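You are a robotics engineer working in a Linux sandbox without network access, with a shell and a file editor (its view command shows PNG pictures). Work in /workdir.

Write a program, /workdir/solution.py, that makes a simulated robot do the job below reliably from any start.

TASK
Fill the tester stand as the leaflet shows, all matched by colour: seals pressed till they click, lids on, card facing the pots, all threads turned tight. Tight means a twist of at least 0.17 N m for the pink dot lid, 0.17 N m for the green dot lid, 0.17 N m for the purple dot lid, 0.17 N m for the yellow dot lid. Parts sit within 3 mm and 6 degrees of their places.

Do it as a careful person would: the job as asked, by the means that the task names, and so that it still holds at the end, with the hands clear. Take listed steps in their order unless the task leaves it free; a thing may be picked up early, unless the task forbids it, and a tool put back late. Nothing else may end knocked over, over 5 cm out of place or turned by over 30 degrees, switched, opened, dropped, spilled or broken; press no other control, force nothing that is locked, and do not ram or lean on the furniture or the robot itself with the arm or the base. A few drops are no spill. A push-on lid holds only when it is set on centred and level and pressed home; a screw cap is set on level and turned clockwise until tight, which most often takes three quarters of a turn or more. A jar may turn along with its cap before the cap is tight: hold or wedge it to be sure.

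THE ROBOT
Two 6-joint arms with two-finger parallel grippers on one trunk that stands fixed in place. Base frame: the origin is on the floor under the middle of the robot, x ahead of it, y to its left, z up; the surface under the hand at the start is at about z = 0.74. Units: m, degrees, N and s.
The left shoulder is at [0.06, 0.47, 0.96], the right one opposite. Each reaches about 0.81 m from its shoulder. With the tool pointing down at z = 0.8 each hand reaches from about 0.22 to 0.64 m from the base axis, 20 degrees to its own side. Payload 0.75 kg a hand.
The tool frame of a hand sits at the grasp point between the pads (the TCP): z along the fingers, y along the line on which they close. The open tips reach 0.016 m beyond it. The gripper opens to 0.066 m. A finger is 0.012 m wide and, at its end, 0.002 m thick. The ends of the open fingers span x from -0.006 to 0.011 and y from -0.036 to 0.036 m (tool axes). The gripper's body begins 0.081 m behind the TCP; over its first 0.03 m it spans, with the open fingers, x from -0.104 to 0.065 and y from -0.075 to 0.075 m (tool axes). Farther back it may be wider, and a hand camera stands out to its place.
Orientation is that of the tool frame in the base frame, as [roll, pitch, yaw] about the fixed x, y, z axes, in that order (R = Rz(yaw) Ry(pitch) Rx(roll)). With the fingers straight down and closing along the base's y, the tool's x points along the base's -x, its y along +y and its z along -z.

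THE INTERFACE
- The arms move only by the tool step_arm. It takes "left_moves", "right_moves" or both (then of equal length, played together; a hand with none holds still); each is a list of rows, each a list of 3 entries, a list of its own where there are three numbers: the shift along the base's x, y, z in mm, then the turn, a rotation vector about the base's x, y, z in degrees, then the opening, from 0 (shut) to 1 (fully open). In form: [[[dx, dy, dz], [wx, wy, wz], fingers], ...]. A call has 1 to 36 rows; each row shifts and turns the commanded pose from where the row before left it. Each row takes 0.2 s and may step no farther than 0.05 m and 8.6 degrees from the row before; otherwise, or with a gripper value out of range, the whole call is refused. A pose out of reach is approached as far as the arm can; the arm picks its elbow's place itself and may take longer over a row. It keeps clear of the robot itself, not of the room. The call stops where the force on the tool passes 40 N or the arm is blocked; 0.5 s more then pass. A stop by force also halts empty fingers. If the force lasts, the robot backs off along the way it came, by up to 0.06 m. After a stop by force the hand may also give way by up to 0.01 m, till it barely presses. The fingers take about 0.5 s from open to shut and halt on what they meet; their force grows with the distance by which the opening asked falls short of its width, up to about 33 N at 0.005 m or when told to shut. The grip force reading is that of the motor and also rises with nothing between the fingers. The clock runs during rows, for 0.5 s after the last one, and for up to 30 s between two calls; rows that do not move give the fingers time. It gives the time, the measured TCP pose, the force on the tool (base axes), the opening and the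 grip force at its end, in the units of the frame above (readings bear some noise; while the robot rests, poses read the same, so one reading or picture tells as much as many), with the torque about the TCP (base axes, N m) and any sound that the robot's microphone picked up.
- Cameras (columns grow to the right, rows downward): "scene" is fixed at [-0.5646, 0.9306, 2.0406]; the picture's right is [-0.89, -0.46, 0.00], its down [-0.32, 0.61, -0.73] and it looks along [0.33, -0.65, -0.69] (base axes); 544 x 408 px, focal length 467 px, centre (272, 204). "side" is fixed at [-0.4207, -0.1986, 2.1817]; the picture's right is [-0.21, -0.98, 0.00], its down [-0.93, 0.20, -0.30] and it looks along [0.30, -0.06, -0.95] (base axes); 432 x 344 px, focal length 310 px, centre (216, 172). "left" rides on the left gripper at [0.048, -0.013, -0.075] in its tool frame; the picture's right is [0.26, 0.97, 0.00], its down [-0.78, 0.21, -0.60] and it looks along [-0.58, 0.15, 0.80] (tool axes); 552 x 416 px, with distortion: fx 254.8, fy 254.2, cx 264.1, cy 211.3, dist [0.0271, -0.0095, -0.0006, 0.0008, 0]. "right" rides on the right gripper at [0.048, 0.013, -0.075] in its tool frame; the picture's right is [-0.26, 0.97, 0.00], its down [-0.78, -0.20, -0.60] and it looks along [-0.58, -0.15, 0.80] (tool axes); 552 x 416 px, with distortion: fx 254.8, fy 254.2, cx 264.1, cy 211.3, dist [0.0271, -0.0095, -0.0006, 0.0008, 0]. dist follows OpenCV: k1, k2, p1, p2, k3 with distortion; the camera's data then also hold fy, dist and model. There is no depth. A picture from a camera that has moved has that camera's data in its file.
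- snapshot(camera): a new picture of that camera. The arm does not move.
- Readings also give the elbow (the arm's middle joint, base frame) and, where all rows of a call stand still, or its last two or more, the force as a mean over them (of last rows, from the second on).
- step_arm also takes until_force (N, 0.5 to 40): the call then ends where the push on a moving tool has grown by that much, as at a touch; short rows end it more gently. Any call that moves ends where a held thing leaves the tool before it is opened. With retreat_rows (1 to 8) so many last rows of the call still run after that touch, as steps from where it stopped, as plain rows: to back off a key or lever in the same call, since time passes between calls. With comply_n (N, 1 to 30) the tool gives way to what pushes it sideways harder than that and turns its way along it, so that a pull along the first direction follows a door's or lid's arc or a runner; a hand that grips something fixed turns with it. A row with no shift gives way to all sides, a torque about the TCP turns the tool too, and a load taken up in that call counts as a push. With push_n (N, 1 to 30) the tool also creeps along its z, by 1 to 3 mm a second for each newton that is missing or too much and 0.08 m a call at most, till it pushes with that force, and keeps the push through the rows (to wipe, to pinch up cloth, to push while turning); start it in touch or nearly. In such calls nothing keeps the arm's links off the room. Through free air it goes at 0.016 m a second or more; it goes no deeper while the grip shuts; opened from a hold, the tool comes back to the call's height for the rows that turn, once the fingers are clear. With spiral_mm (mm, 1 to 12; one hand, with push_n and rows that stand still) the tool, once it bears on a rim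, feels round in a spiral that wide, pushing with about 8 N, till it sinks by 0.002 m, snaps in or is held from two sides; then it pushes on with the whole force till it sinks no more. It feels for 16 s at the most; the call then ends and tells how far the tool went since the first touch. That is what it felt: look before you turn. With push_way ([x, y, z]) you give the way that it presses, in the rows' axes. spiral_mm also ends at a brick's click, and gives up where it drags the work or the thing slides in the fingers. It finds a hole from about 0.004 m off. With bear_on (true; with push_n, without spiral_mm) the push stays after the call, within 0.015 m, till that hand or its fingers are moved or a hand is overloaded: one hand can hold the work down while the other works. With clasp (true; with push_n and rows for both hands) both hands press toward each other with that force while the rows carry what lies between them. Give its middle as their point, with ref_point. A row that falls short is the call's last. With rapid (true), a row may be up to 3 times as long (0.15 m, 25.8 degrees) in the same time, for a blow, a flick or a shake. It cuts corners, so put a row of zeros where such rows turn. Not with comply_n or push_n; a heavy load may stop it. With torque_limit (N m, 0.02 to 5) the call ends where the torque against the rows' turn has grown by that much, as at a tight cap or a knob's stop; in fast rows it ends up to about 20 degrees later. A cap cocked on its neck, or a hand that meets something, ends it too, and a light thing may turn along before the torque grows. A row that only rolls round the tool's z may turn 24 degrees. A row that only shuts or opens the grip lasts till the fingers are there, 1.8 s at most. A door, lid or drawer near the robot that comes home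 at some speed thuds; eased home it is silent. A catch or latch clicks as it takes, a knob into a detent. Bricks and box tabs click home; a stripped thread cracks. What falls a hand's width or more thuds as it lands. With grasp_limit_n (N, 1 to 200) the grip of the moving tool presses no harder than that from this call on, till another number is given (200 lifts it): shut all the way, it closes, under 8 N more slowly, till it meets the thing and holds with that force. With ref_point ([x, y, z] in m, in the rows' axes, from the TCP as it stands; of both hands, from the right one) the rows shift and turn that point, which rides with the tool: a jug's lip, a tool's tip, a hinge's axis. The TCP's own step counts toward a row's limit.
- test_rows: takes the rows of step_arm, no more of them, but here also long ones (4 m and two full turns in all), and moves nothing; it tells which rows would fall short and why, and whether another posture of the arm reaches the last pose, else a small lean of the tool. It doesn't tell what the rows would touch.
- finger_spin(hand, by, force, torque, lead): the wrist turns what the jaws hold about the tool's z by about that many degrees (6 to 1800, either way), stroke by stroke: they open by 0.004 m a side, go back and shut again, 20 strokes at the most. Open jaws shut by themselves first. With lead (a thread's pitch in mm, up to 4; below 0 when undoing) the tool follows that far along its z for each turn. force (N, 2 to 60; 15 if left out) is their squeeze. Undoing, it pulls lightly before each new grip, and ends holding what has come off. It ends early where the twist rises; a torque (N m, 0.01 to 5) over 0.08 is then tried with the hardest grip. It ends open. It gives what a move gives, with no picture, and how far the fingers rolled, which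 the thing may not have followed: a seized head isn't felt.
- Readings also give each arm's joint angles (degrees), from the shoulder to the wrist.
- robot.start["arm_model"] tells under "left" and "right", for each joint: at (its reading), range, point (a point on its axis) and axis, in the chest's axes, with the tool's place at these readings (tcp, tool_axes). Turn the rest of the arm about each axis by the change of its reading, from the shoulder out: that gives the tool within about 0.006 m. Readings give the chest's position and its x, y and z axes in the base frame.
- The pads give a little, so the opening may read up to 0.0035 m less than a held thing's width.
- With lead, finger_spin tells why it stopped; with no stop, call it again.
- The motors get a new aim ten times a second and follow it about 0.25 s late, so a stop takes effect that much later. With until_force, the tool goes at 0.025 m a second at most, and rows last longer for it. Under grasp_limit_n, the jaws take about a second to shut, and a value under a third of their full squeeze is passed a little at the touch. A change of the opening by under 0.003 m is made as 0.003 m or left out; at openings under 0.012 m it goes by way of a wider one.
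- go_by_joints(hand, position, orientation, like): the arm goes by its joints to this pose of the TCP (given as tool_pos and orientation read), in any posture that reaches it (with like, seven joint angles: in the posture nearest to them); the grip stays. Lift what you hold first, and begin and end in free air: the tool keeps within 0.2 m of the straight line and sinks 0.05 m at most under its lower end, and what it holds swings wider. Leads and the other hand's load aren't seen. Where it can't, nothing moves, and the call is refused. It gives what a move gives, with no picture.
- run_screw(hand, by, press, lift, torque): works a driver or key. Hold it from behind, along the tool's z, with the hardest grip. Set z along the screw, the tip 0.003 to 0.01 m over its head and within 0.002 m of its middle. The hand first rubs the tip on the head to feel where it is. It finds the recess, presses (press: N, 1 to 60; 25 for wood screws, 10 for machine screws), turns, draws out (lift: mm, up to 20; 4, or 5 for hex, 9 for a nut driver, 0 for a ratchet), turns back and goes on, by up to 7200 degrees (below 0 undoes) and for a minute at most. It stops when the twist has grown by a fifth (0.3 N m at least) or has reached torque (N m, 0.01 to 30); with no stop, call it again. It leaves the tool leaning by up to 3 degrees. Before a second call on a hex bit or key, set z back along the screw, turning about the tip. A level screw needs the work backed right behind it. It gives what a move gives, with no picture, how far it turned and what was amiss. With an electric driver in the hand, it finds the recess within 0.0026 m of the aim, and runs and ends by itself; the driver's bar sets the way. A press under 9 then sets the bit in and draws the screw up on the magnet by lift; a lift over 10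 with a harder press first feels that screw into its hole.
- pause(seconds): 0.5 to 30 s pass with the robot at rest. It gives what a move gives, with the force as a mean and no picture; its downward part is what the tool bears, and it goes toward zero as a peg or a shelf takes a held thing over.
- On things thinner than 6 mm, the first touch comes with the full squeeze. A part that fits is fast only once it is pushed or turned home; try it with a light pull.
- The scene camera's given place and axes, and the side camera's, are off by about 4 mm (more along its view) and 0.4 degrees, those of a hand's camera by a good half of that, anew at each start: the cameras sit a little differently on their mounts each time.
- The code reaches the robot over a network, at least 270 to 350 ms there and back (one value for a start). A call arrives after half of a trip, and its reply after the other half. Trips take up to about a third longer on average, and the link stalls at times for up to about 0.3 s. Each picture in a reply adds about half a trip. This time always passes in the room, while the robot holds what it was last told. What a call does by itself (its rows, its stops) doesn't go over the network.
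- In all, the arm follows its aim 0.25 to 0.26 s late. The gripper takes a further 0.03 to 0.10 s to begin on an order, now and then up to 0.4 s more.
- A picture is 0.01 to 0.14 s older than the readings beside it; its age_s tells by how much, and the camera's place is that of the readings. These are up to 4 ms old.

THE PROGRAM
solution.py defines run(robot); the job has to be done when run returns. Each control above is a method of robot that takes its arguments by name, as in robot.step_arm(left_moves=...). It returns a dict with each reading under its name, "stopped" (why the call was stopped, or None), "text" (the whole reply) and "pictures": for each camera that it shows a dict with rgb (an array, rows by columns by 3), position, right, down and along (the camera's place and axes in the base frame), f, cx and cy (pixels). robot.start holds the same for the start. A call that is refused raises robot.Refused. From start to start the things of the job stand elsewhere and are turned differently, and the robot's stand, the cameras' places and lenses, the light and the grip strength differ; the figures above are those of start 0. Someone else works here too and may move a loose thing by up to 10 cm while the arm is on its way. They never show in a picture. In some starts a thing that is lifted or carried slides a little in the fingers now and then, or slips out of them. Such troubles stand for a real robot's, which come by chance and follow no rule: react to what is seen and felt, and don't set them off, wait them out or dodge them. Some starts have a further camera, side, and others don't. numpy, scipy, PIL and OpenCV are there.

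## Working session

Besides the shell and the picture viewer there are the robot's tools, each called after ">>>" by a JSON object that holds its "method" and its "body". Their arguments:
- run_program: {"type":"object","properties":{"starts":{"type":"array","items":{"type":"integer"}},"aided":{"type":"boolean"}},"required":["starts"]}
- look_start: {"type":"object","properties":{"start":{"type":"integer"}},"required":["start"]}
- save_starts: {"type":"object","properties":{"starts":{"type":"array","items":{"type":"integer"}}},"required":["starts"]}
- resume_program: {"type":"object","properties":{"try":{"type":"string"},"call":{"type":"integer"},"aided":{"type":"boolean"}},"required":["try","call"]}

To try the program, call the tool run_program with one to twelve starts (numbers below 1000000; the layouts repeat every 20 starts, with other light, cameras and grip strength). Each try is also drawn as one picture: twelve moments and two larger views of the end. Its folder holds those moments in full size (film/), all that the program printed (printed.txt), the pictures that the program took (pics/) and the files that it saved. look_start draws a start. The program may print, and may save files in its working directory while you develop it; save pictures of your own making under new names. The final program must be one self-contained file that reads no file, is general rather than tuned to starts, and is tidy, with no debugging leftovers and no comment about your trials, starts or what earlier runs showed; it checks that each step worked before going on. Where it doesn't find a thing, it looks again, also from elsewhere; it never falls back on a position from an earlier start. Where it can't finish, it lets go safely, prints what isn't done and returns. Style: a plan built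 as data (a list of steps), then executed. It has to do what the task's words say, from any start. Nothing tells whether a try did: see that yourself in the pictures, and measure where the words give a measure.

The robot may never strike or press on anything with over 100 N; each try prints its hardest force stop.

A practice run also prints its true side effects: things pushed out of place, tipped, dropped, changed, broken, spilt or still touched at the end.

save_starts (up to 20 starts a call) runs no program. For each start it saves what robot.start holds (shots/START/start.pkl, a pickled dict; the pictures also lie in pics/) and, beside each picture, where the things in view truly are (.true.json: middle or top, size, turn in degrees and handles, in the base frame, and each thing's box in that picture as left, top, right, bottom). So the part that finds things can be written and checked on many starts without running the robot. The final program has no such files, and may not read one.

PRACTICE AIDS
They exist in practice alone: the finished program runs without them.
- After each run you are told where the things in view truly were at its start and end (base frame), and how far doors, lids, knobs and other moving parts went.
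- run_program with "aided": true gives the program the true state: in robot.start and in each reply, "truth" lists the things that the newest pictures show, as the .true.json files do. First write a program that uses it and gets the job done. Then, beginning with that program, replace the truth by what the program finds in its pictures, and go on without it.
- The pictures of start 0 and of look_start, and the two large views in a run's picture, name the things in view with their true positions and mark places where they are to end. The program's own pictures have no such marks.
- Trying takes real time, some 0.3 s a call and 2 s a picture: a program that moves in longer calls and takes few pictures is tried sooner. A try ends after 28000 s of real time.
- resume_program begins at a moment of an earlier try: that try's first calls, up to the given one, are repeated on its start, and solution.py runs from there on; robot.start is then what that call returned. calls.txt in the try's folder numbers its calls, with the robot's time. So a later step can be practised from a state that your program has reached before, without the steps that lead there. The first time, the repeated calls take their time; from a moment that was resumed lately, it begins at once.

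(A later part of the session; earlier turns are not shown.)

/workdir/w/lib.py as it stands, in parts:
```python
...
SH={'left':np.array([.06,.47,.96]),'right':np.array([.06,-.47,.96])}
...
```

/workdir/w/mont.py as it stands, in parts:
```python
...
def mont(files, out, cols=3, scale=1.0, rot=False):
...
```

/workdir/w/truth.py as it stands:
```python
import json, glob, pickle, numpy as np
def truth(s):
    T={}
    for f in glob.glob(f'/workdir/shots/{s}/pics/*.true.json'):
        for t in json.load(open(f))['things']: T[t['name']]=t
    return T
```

```bash
cd /workdir; cat $(ls -d runs/* | tail -1)/printed.txt | cut -c1-200 | head -9
```

```text
pre z 0.8044 q6 -99 F [1. 1. 7.] 0.1 rel -134.0 167.0 [0.316 0.019]
8 z 0.8041 q6 -87 F [1. 0. 8.] 0.11 rel -144.0 165.0 [0.316 0.019]
8 z 0.8040 q6 -76 F [0. 1. 7.] 0.11 rel -146.0 156.0 [0.316 0.019]
8 z 0.8040 q6 -64 F [-2. -5.  8.] 0.17 rel -148.0 146.0 [0.316 0.019]
   decay [0.12, 0.07]
13 z 0.8033 q6 -53 F [-2. -4. 14.] 0.14 rel -149.0 135.0 [0.316 0.019]
13 z 0.8032 q6 -41 F [ 3.  5. 15.] 0.19 rel -148.0 123.0 [0.316 0.02 ]
   decay [0.03, 0.07]
17 z 0.8019 q6 -30 F [ 3.  2. 17.] 0.22 rel -151.0 112.0 [0.316 0.02 ]
```

View /workdir/runs/016_start10/film.png

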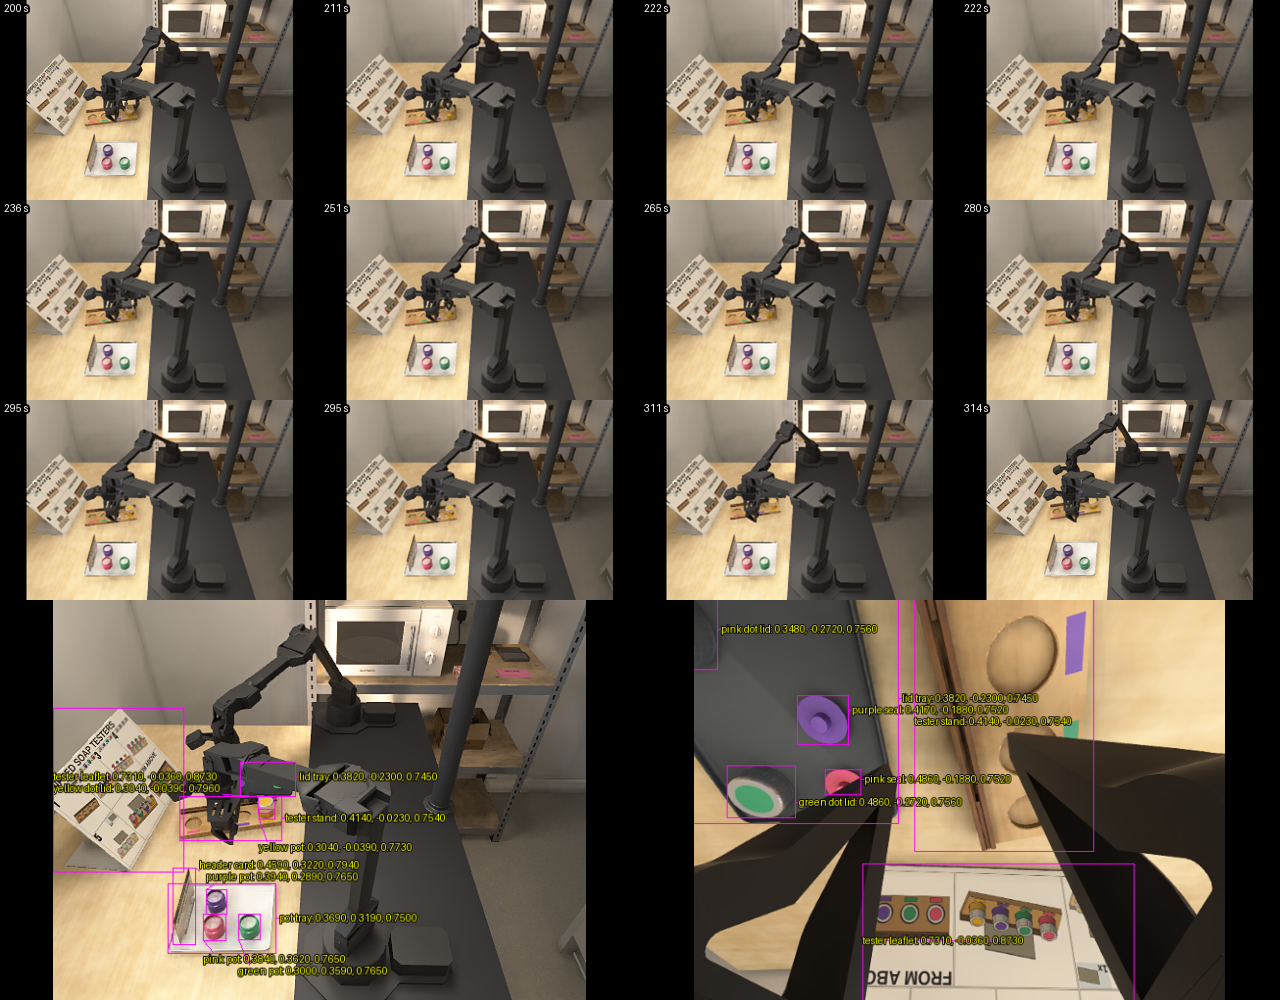

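```bash
cd /workdir/w; cat mont.py; ls ../runs/006_start10/pics/*.png ../runs/010_start10/pics/*.png ../runs/016_start10/pics/*.png | sed 's/.*runs.//' | tr '\n' ' '; python - <<'E'
from mont import mont
import glob
f=sorted(glob.glob('../runs/006_start10/pics/*_left.png'))[1:]+sorted(glob.glob('../runs/006_start10/pics/*_right.png'))[1:]
print(f)
mont(f[:12],'a.png',3,1.0)
E
```

```text
import sys, cv2, numpy as np, os
def mont(files, out, cols=3, scale=1.0, rot=False):
    ims=[]
    for f in files:
        im=cv2.imread(f) if isinstance(f,str) else f
        if rot: im=im[::-1,::-1].copy()
        im=cv2.resize(im,(int(552*scale),int(416*scale)),interpolation=cv2.INTER_CUBIC if scale>1 else cv2.INTER_AREA)
        if isinstance(f,str): cv2.putText(im,os.path.basename(f)[:-4],(5,18),0,0.55,(0,255,255),1)
        ims.append(im)
    while len(ims)%cols: ims.append(np.zeros_like(ims[0]))
    cv2.imwrite(out,np.vstack([np.hstack(ims[i:i+cols]) for i in range(0,len(ims),cols)]))
if __name__=='__main__':
    mont(sys.argv[4:], sys.argv[1], int(sys.argv[2]), float(sys.argv[3]))
006_start10/pics/000_left.png 006_start10/pics/000_right.png 006_start10/pics/000_scene.png 006_start10/pics/000_side.png 006_start10/pics/002_left.png 006_start10/pics/007_left.png 006_start10/pics/018_left.png 006_start10/pics/025_left.png 006_start10/pics/045_left.png 006_start10/pics/050_right.png 006_start10/pics/056_right.png 006_start10/pics/065_right.png 006_start10/pics/068_right.png 006_start10/pics/084_right.png 010_start10/pics/087_right.png 010_start10/pics/101_right.png 010_start10/pics/105_right.png 010_start10/pics/108_right.png 010_start10/pics/117_right.png 016_start10/pics/173_right.png 016_start10/pics/230_right.png 016_start10/pics/233_right.png 016_start10/pics/237_right.png 016_start10/pics/247_right.png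 ['../runs/006_start10/pics/002_left.png', '../runs/006_start10/pics/007_left.png', '../runs/006_start10/pics/018_left.png', '../runs/006_start10/pics/025_left.png', '../runs/006_start10/pics/045_left.png', '../runs/006_start10/pics/050_right.png', '../runs/006_start10/pics/056_right.png', '../runs/006_start10/pics/065_right.png', '../runs/006_start10/pics/068_right.png', '../runs/006_start10/pics/084_right.png']
```

View /workdir/w/a.png

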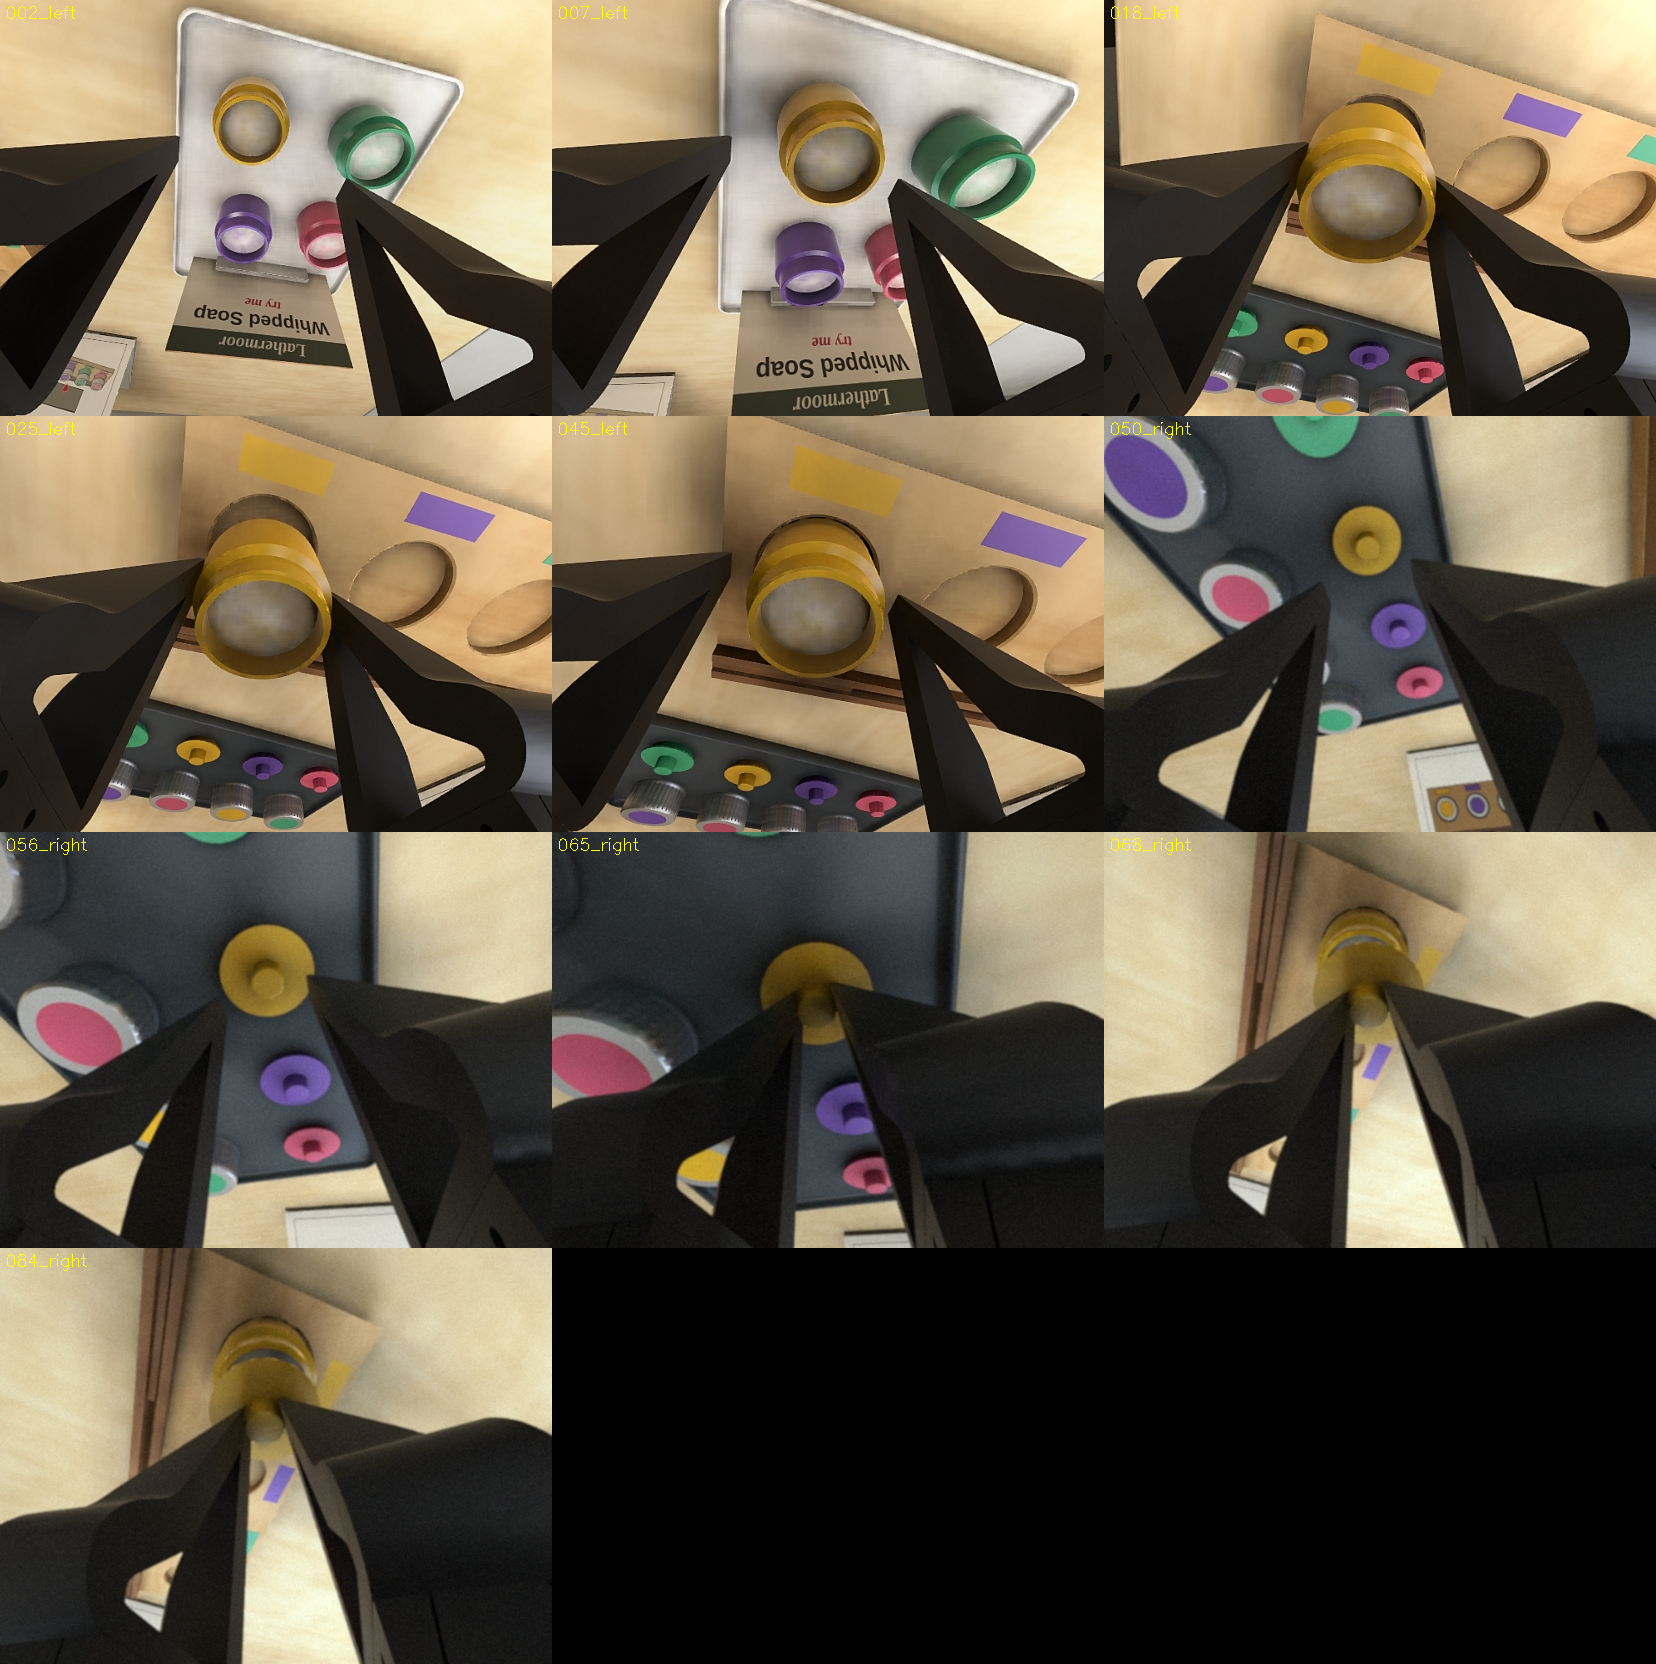

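```bash
cd /workdir/w; cat fing3.py | head -60; cat > t.py <<'E'
from lib import *
from truth import truth
from mont import mont
ims=[]
for s in range(20):
    S=pickle.load(open(f'../shots/{s}/start.pkl','rb'))
    for h in SH: ims.append(S['pictures'][h]['rgb'][...,::-1].copy())
mont(ims,'a.png',8,.42)
E
python t.py
```

```text
from fit import *
from scipy.optimize import least_squares
def nominal(h):
    s=-1 if h=='left' else 1
    r=np.array([-s*.2561,.9666,0]); a=np.array([-.5774,-s*.153,.802]); r/=np.linalg.norm(r); a-=r*(a@r); a/=np.linalg.norm(a)
    return np.array([r,np.cross(a,r),a]).T, np.array([.048,s*.013,-.075])
items=[]; mounts={'left':[],'right':[]}
for s in range(20):
    d=pickle.load(open(f'/workdir/shots/{s}/start.pkl','rb'))
    for h in ('left','right'):
        p=d['pictures'][h]; items.append(((s,h),p,d[h+'_gripper_width']))
        R=rpy(d[h+'_orientation']); mounts[h].append(np.r_[(p['position']-d[h+'_tool_pos'])@R*1000,(R.T@camR(p)).T.ravel()])
        if 0: print(s,p['rgb'].shape,p['f'],p['cx'],p['cy'],p['dist'],mounts[h][-1][:3])
for h in []: print(np.mean(mounts[h],0),np.std(mounts[h],0))
for h,p,r,_ in views('005_start3')[:10]:
    if r[h+'_gripper_width']>.03: items.append(((3,h),p,r[h+'_gripper_width']))
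keys=sorted(set(i[0] for i in items))
F=np.array([.006,-.006,.016,.0015,.45,.45,-.1,0.0])
def fmodel(F,w):
    x1,x0,zt,th,rxs,rys,bxs,gap,bys=F; P=[];T=[]
    for s in (-1,1):
        y=s*(w/2+gap)
        for a,b,n in (([x1,y+s*th,zt],[x1+rxs*.022,y+s*(th+rys*.022),zt-.022],14),([x1-.0015,y,zt],[x0+.0015,y,zt],8),([x0,y,zt-.002*0],[x0+bxs*.04,y+s*bys*.04,zt-.04],16)):
            p,t=seg(a,b,n); P.append(p);T.append(t)
    return np.vstack(P),np.vstack(T)
X={k:np.zeros(6) for k in keys}; zero=np.zeros((416,552),np.uint8)
IM=[np.log(prep(p)+15)*100 for k,p,w in items]
# coarse: tip corners by hand for the first guess of the slopes
p=items[6][1]; R,t=nominal('left')
def res(F,x,k,p,w,obs):
    ok,uv,n=obs; P,T=fmodel(F,w); return ((proj(p,P[ok],*apply(*nominal(k[1]),x))[0]-uv[ok])*n[ok]).sum(1)

F,X=pickle.load(open('fing.pkl','rb')); F=np.r_[F[:6],-.2,0,.05] if len(F)==8 else F
for it in range(10):
    obs=[];Js=[];es=[]
    for (k,p,w),im in zip(items,IM):
        P,T=fmodel(F,w); ok,uv,n,b=search(p,im,zero,P,T,*apply(*nominal(k[1]),X[k]),5 if it<5 else 2); o=(ok&(b>15),uv,n); obs.append(o)
        e=res(F,X[k],k,p,w,o); J=np.zeros((len(e),9+6*len(keys))); i=9+6*keys.index(k)
        for j in range(9): J[:,j]=(res(F+np.eye(9)[j]*1e-6,X[k],k,p,w,o)-e)/1e-6
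        for j in range(6): J[:,i+j]=(res(F,X[k]+np.eye(6)[j]*1e-6,k,p,w,o)-e)/1e-6
        Js.append(J);es.append(e)
    J=np.vstack(Js);e=np.concatenate(es); x0=np.r_[F*0,np.concatenate([X[k] for k in keys])]; pw=np.r_[np.ones(9)*1e-3,np.tile((.5/np.array([.002,.002,.002,.004,.004,.004]))**2,len(keys))]
    x=np.zeros(len(x0))
    for k in range(8):
        w=1/(1+((e+J@x)/.4)**2); x=-np.linalg.solve(J.T@(J*w[:,None])+np.diag(pw),J.T@(w*e)+pw*x0)
    F=F+x[:9]; X={k:X[k]+x[9+6*i:15+6*i] for i,k in enumerate(keys)}; print(F.round(5).tolist(),np.median(np.abs(e)))
A=np.array([X[k] for k in keys]); A=A*np.r_[[1000]*3,[57.3]*3]
for k,a in list(zip(keys,A))[:8]: print(k,a.round(2))
print(A[::2].mean(0),A[1::2].mean(0),A.std(0))
E=np.full((len(items),76),np.nan)
for i,((k,p,w),o) in enumerate(zip(items,obs)): E[i,o[0]]=res(F,X[k],k,p,w,o)
np.set_printoptions(precision=1)
print(np.nanmedian(E[0:40:2],0).reshape(2,-1)); print(np.nanmedian(E[1:40:2],0).reshape(2,-1)); print(E[42].reshape(2,-1))
pickle.dump((F,X),open('fing.pkl','wb'))
ims=[]
for i in (40,42,43,45):
    k,p,w=items[i]; im=cv2.resize(p['rgb'][:,:,::-1],None,fx=3,fy=3,interpolation=cv2.INTER_CUBIC); draw(im,p,[fmodel(F,w)[0]],3,*apply(*nominal(k[1]),X[k]),(0,255,0)); ims.append(im[330:780,400:1200])
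cv2.imwrite('a.png',np.vstack([np.hstack(ims[:2]),np.hstack(ims[2:])]))
```

View /workdir/w/a.png

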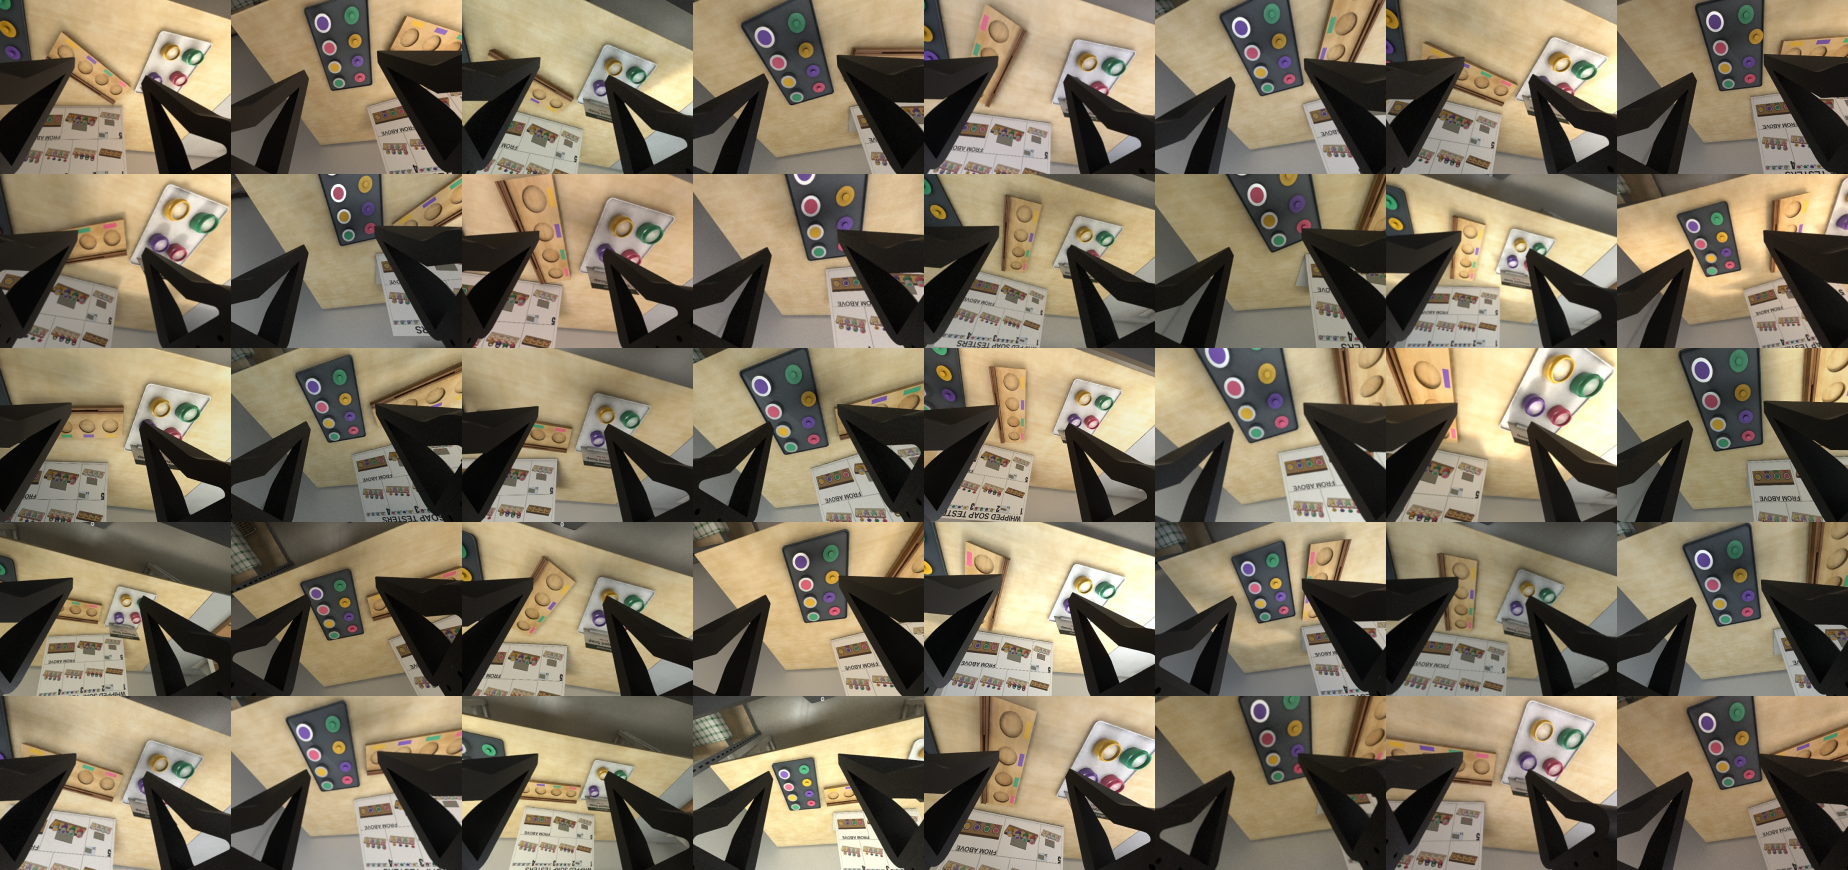

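```bash
cd /workdir; ls; ls w; ls runs; cat w/core.py; cat w/arm.py; cat w/dev.py
```

```text
pics
runs
shots
solution.py
start0
w
a.png
arm.py
b.png
ba.py
ba3.pkl
base.py
c.png
core.py
dev.py
devfit.py
e1.py
e10.py
e2.py
e3.py
e3h.py
e4.py
e5.py
e6.py
e7.py
e8.py
e9.py
fing.pkl
fing.py
fing2.py
fing3.py
fit.py
kin.py
lag.py
lay.py
left0.png
left1.png
lib.py
mask_left.png
mask_right.png
mk.sh
mont.py
plot.py
right0.png
right1.png
s1.py
s2.py
scene0.png
scene1.png
t.py
truth.py
vt.py
002_start0
003_start0
004_start0
005_start3
006_start10
007_start10
008_start0
008_start10
008_start3
009_start0
009_start3
010_start10
011_start10
012_start10
013_start10
014_start10
015_start10
016_start10
import numpy as np
import cv2
from scipy.optimize import least_squares
from scipy.spatial.transform import Rotation

DOWN = np.diag([-1.0, 1.0, -1.0])
UP = np.array([0.0, 0.0, 1.0])
SHOULDER = {'left': np.array([0.06, 0.47, 0.96]), 'right': np.array([0.06, -0.47, 0.96])}
UPPER_ARM, FOREARM, HAND = np.array([0.06, 0.0, 0.3]), 0.3, 0.2
JOINT_STIFFNESS = np.radians([43, 265, 227, 10, 37, 10.4])


def turn(vector):
    return Rotation.from_rotvec(vector, degrees=True).as_matrix()


def rz(angle):
    return turn([0, 0, angle])


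def ry(angle):
    return turn([0, angle, 0])


def rotvec(R):
    return Rotation.from_matrix(R).as_rotvec(degrees=True)


def wrap(angle, period=360.0):
    return (angle + period / 2) % period - period / 2


def bearing(v):
    return np.degrees(np.arctan2(v[1], v[0]))


def at_height(p, z):
    return np.array([p[0], p[1], z])


norm = np.linalg.norm


def forward(hand, q):
    """Tool position, tool axes and Jacobian (per degree) at the joint angles q."""
    R0 = rz(q[0])
    R1 = R0 @ ry(q[1])
    R2 = R1 @ ry(q[2])
    R3 = R2 @ rz(q[3])
    R4 = R3 @ ry(q[4])
    R5 = R4 @ rz(q[5])
    base = SHOULDER[hand]
    elbow = base + R1 @ UPPER_ARM
    wrist = elbow + R2[:, 2] * FOREARM
    p = wrist + R5[:, 2] * HAND
    axes = [(base, R0[:, 2]), (base, R0[:, 1]), (elbow, R1[:, 1]), (elbow, R2[:, 2]), (wrist, R3[:, 1]), (wrist, R4[:, 2])]
    J = np.array([np.r_[np.cross(a, p - o), a] for o, a in axes]).T * np.pi / 180
    return p, R5, J


def inverse(hand, p, R):
    w = p - HAND * R[:, 2] - SHOULDER[hand]
    upper = norm(UPPER_ARM)
    d = min(norm(w), upper + FOREARM - 1e-4)
    line = np.degrees(np.arctan2(np.hypot(w[0], w[1]), w[2]))
    shoulder = line - np.degrees(np.arccos((upper ** 2 + d * d - FOREARM ** 2) / (2 * upper * d)) + np.arctan2(UPPER_ARM[0], UPPER_ARM[2]))
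    forearm = line + np.degrees(np.arccos((FOREARM ** 2 + d * d - upper ** 2) / (2 * FOREARM * d)))
    M = (rz(bearing(w)) @ ry(forearm)).T @ R
    return np.array([bearing(w), shoulder, forearm - shoulder, bearing(M[:2, 2]),
                     np.degrees(np.arccos(np.clip(M[2, 2], -1, 1))), bearing([-M[2, 0], M[2, 1]])])


class Arm:
    """One arm, in the poses that its motors read. Aims lead the wanted joint angles by sag, friction and load."""

    def __init__(self, robot, hand):
        self.robot, self.hand = robot, hand
        self.bias, self.way, self.push = np.zeros(6), np.zeros(6), np.zeros(3)
        self.read(robot.start)
        self.opening = min(self.width / 0.066, 1.0)
        self.command = None

    def read(self, reply):
        hand = self.hand
        self.reply = reply
        self.p = np.array(reply[hand + '_tool_pos'])
        q = np.array(reply[hand + '_joint angles'])[[0, 1, 3, 4, 5, 6]]
        q *= [-1, 1, 1, -1, 1, -1] if hand == 'left' else 1
        p, _, J = forward(hand, q)
        self.q = q + np.linalg.pinv(J[:3]) @ (self.p - p)
        self.R = forward(hand, self.q)[1]
        self.width = reply[hand + '_gripper_width']
        self.force = np.array(reply.get(hand + '_mean force', reply[hand + '_wrist_force']))
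        self.torque = np.array(reply[hand + '_torque'])

    def start_at(self, p, R):
        """Goes to a free pose by the joints, after which the commanded pose is known."""
        angles = Rotation.from_matrix(R).as_euler('xyz', degrees=True)
        self.read(self.robot.go_by_joints(hand=self.hand, position=[float(v) for v in p], orientation=angles.tolist()))
        self.command = (np.array(p, float), R)

    def aim(self, q, way=0.0, push=(0, 0, 0)):
        p, _, J = forward(self.hand, q)
        out = norm((p - SHOULDER[self.hand])[:2])
        sag = np.array([0, -2.2 * out, -0.6, 0, 0, 0])
        friction = np.array([0.22, 0.2 + out, 0.45, 0.1, 0.11, 0.25]) * way
        return forward(self.hand, q + sag + friction + np.degrees(J[:3].T @ push) / JOINT_STIFFNESS + self.bias)[:2]

    def play(self, path, push=None, opening=None, still=0, learn=True, **options):
        """Runs a list of joint poses, a row each, while the push on the work changes evenly to the given force."""
        push = self.push if push is None else np.array(push, float)
        self.opening = self.opening if opening is None else opening
        poses, last, way = [], self.q, np.zeros(6)
        for k, q in enumerate(path, 1):
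            moving = np.abs(q - last) > 0.03
            way, last = np.where(moving, np.sign(q - last), way), np.where(moving, q, last)
            poses.append(self.aim(q, np.where(way, way, 0.6 * self.way), self.push + (push - self.push) * k / len(path)))
        self.way, self.push = np.where(way, way, self.way), push
        rows = []
        for p, R in poses + poses[-1:] * still:
            shift, spin = p - self.command[0], rotvec(R @ self.command[1].T)
            rolling = norm(shift) < 1e-6 and norm(np.cross(spin, R[:, 2])) < 1e-3
            parts = int(max(norm(shift) / 0.049, norm(spin) / (23.5 if rolling else 8.5))) + 1
            rows += [[(1000 * shift / parts).tolist(), (spin / parts).tolist(), float(self.opening)]] * parts
            self.command = (p, R)
        for first in range(0, len(rows), 36):
            reply = self.robot.step_arm(**{self.hand + '_moves': rows[first:first + 36]}, **options)
            self.read(reply)
            if reply['stopped'] or 'short by' in reply['text']:
                self.command, self.push = self.aim(self.q), np.zeros(3)
                return False
        if learn and not push.any():
            self.bias = np.clip(self.bias + np.where(way, path[-1] - self.q, 0), -0.7, 0.7)
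        return True

    def move(self, p, R, step=0.04, **options):
        """Moves along a straight line; the wrist rolls the way that its range allows."""
        goal = inverse(self.hand, p, R)
        count = int(max(norm(p - self.p) / step, abs(goal[5] - self.q[5] - goal[0] + self.q[0]) / 7.5, norm(rotvec(R @ self.R.T)) / 7.5)) + 1
        path = [inverse(self.hand, self.p + (p - self.p) * t, forward(self.hand, self.q + (goal - self.q) * t)[1])
                for t in np.arange(1, count + 1) / count]
        return self.play(path, **options)

    def trim(self, p, R, joints=(3, 4, 5), rows=1, **options):
        """A small move by few joints: the wrist for sideways, the shoulder for up and down."""
        joints = list(joints)
        weight = np.array([1, 1, 1 in joints, 0.002, 0.002, 0.05])
        J = forward(self.hand, self.q)[2][:, joints] * weight[:, None]
        change = np.zeros(6)
        change[joints] = np.linalg.lstsq(J, np.r_[p - self.p, np.radians(rotvec(R @ self.R.T))] * weight, rcond=None)[0]
        change[np.abs(change) < 0.06] = 0
        return self.play([self.q + change * k / rows for k in range(1, rows + 1)], **options)

    def grip(self, opening, still=4, **options):
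        self.opening = opening
        self.read(self.robot.step_arm(**{self.hand + '_moves': [[[0, 0, 0], [0, 0, 0], float(opening)]] * still}, **options))
        if self.reply['stopped']:
            self.command, self.push = self.aim(self.q), np.zeros(3)
        return self.width
import pickle
np.set_printoptions(precision=4, suppress=True, linewidth=200)
class Spy:
    """wraps robot: logs, prints odd lines, keeps truth"""
    def __init__(s,r): s.r=r; s.start=r.start; s.tr={}; s.log=[]; s.note('start',{},r.start,False); s.Refused=r.Refused
    def note(s,n,k,rep,pr=True):
        s.log.append((n,k,rep)); s.last=rep
        for t in rep.get('truth',[]): s.tr[t['name']]=t
        if pr and n!='snapshot':
            for l in rep['text'].split('\n'):
                if l and not l.startswith(('left','right','time_s','chest')): print('  >>',len(s.log)-1,l[:300])
    def __getattr__(s,n):
        def f(**k):
            rep=getattr(s.r,n)(**k); s.note(n,k,rep); return rep
        return f
    def c(s,n): return np.array(s.tr[n]['centre'],float)
    def ts(s,*ns): return ' '.join('%s %s y%d t%d%s|'%(n.split()[-1],s.tr[n]['centre'],s.tr[n]['yaw'],s.tr[n]['tilt'],{k:v for k,v in s.tr[n].items() if k not in ('name','centre','size','yaw','tilt','foot_top_z','box')} or '') for n in ns)
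    def save(s): pickle.dump(s.log,open('log.pkl','wb'))
```

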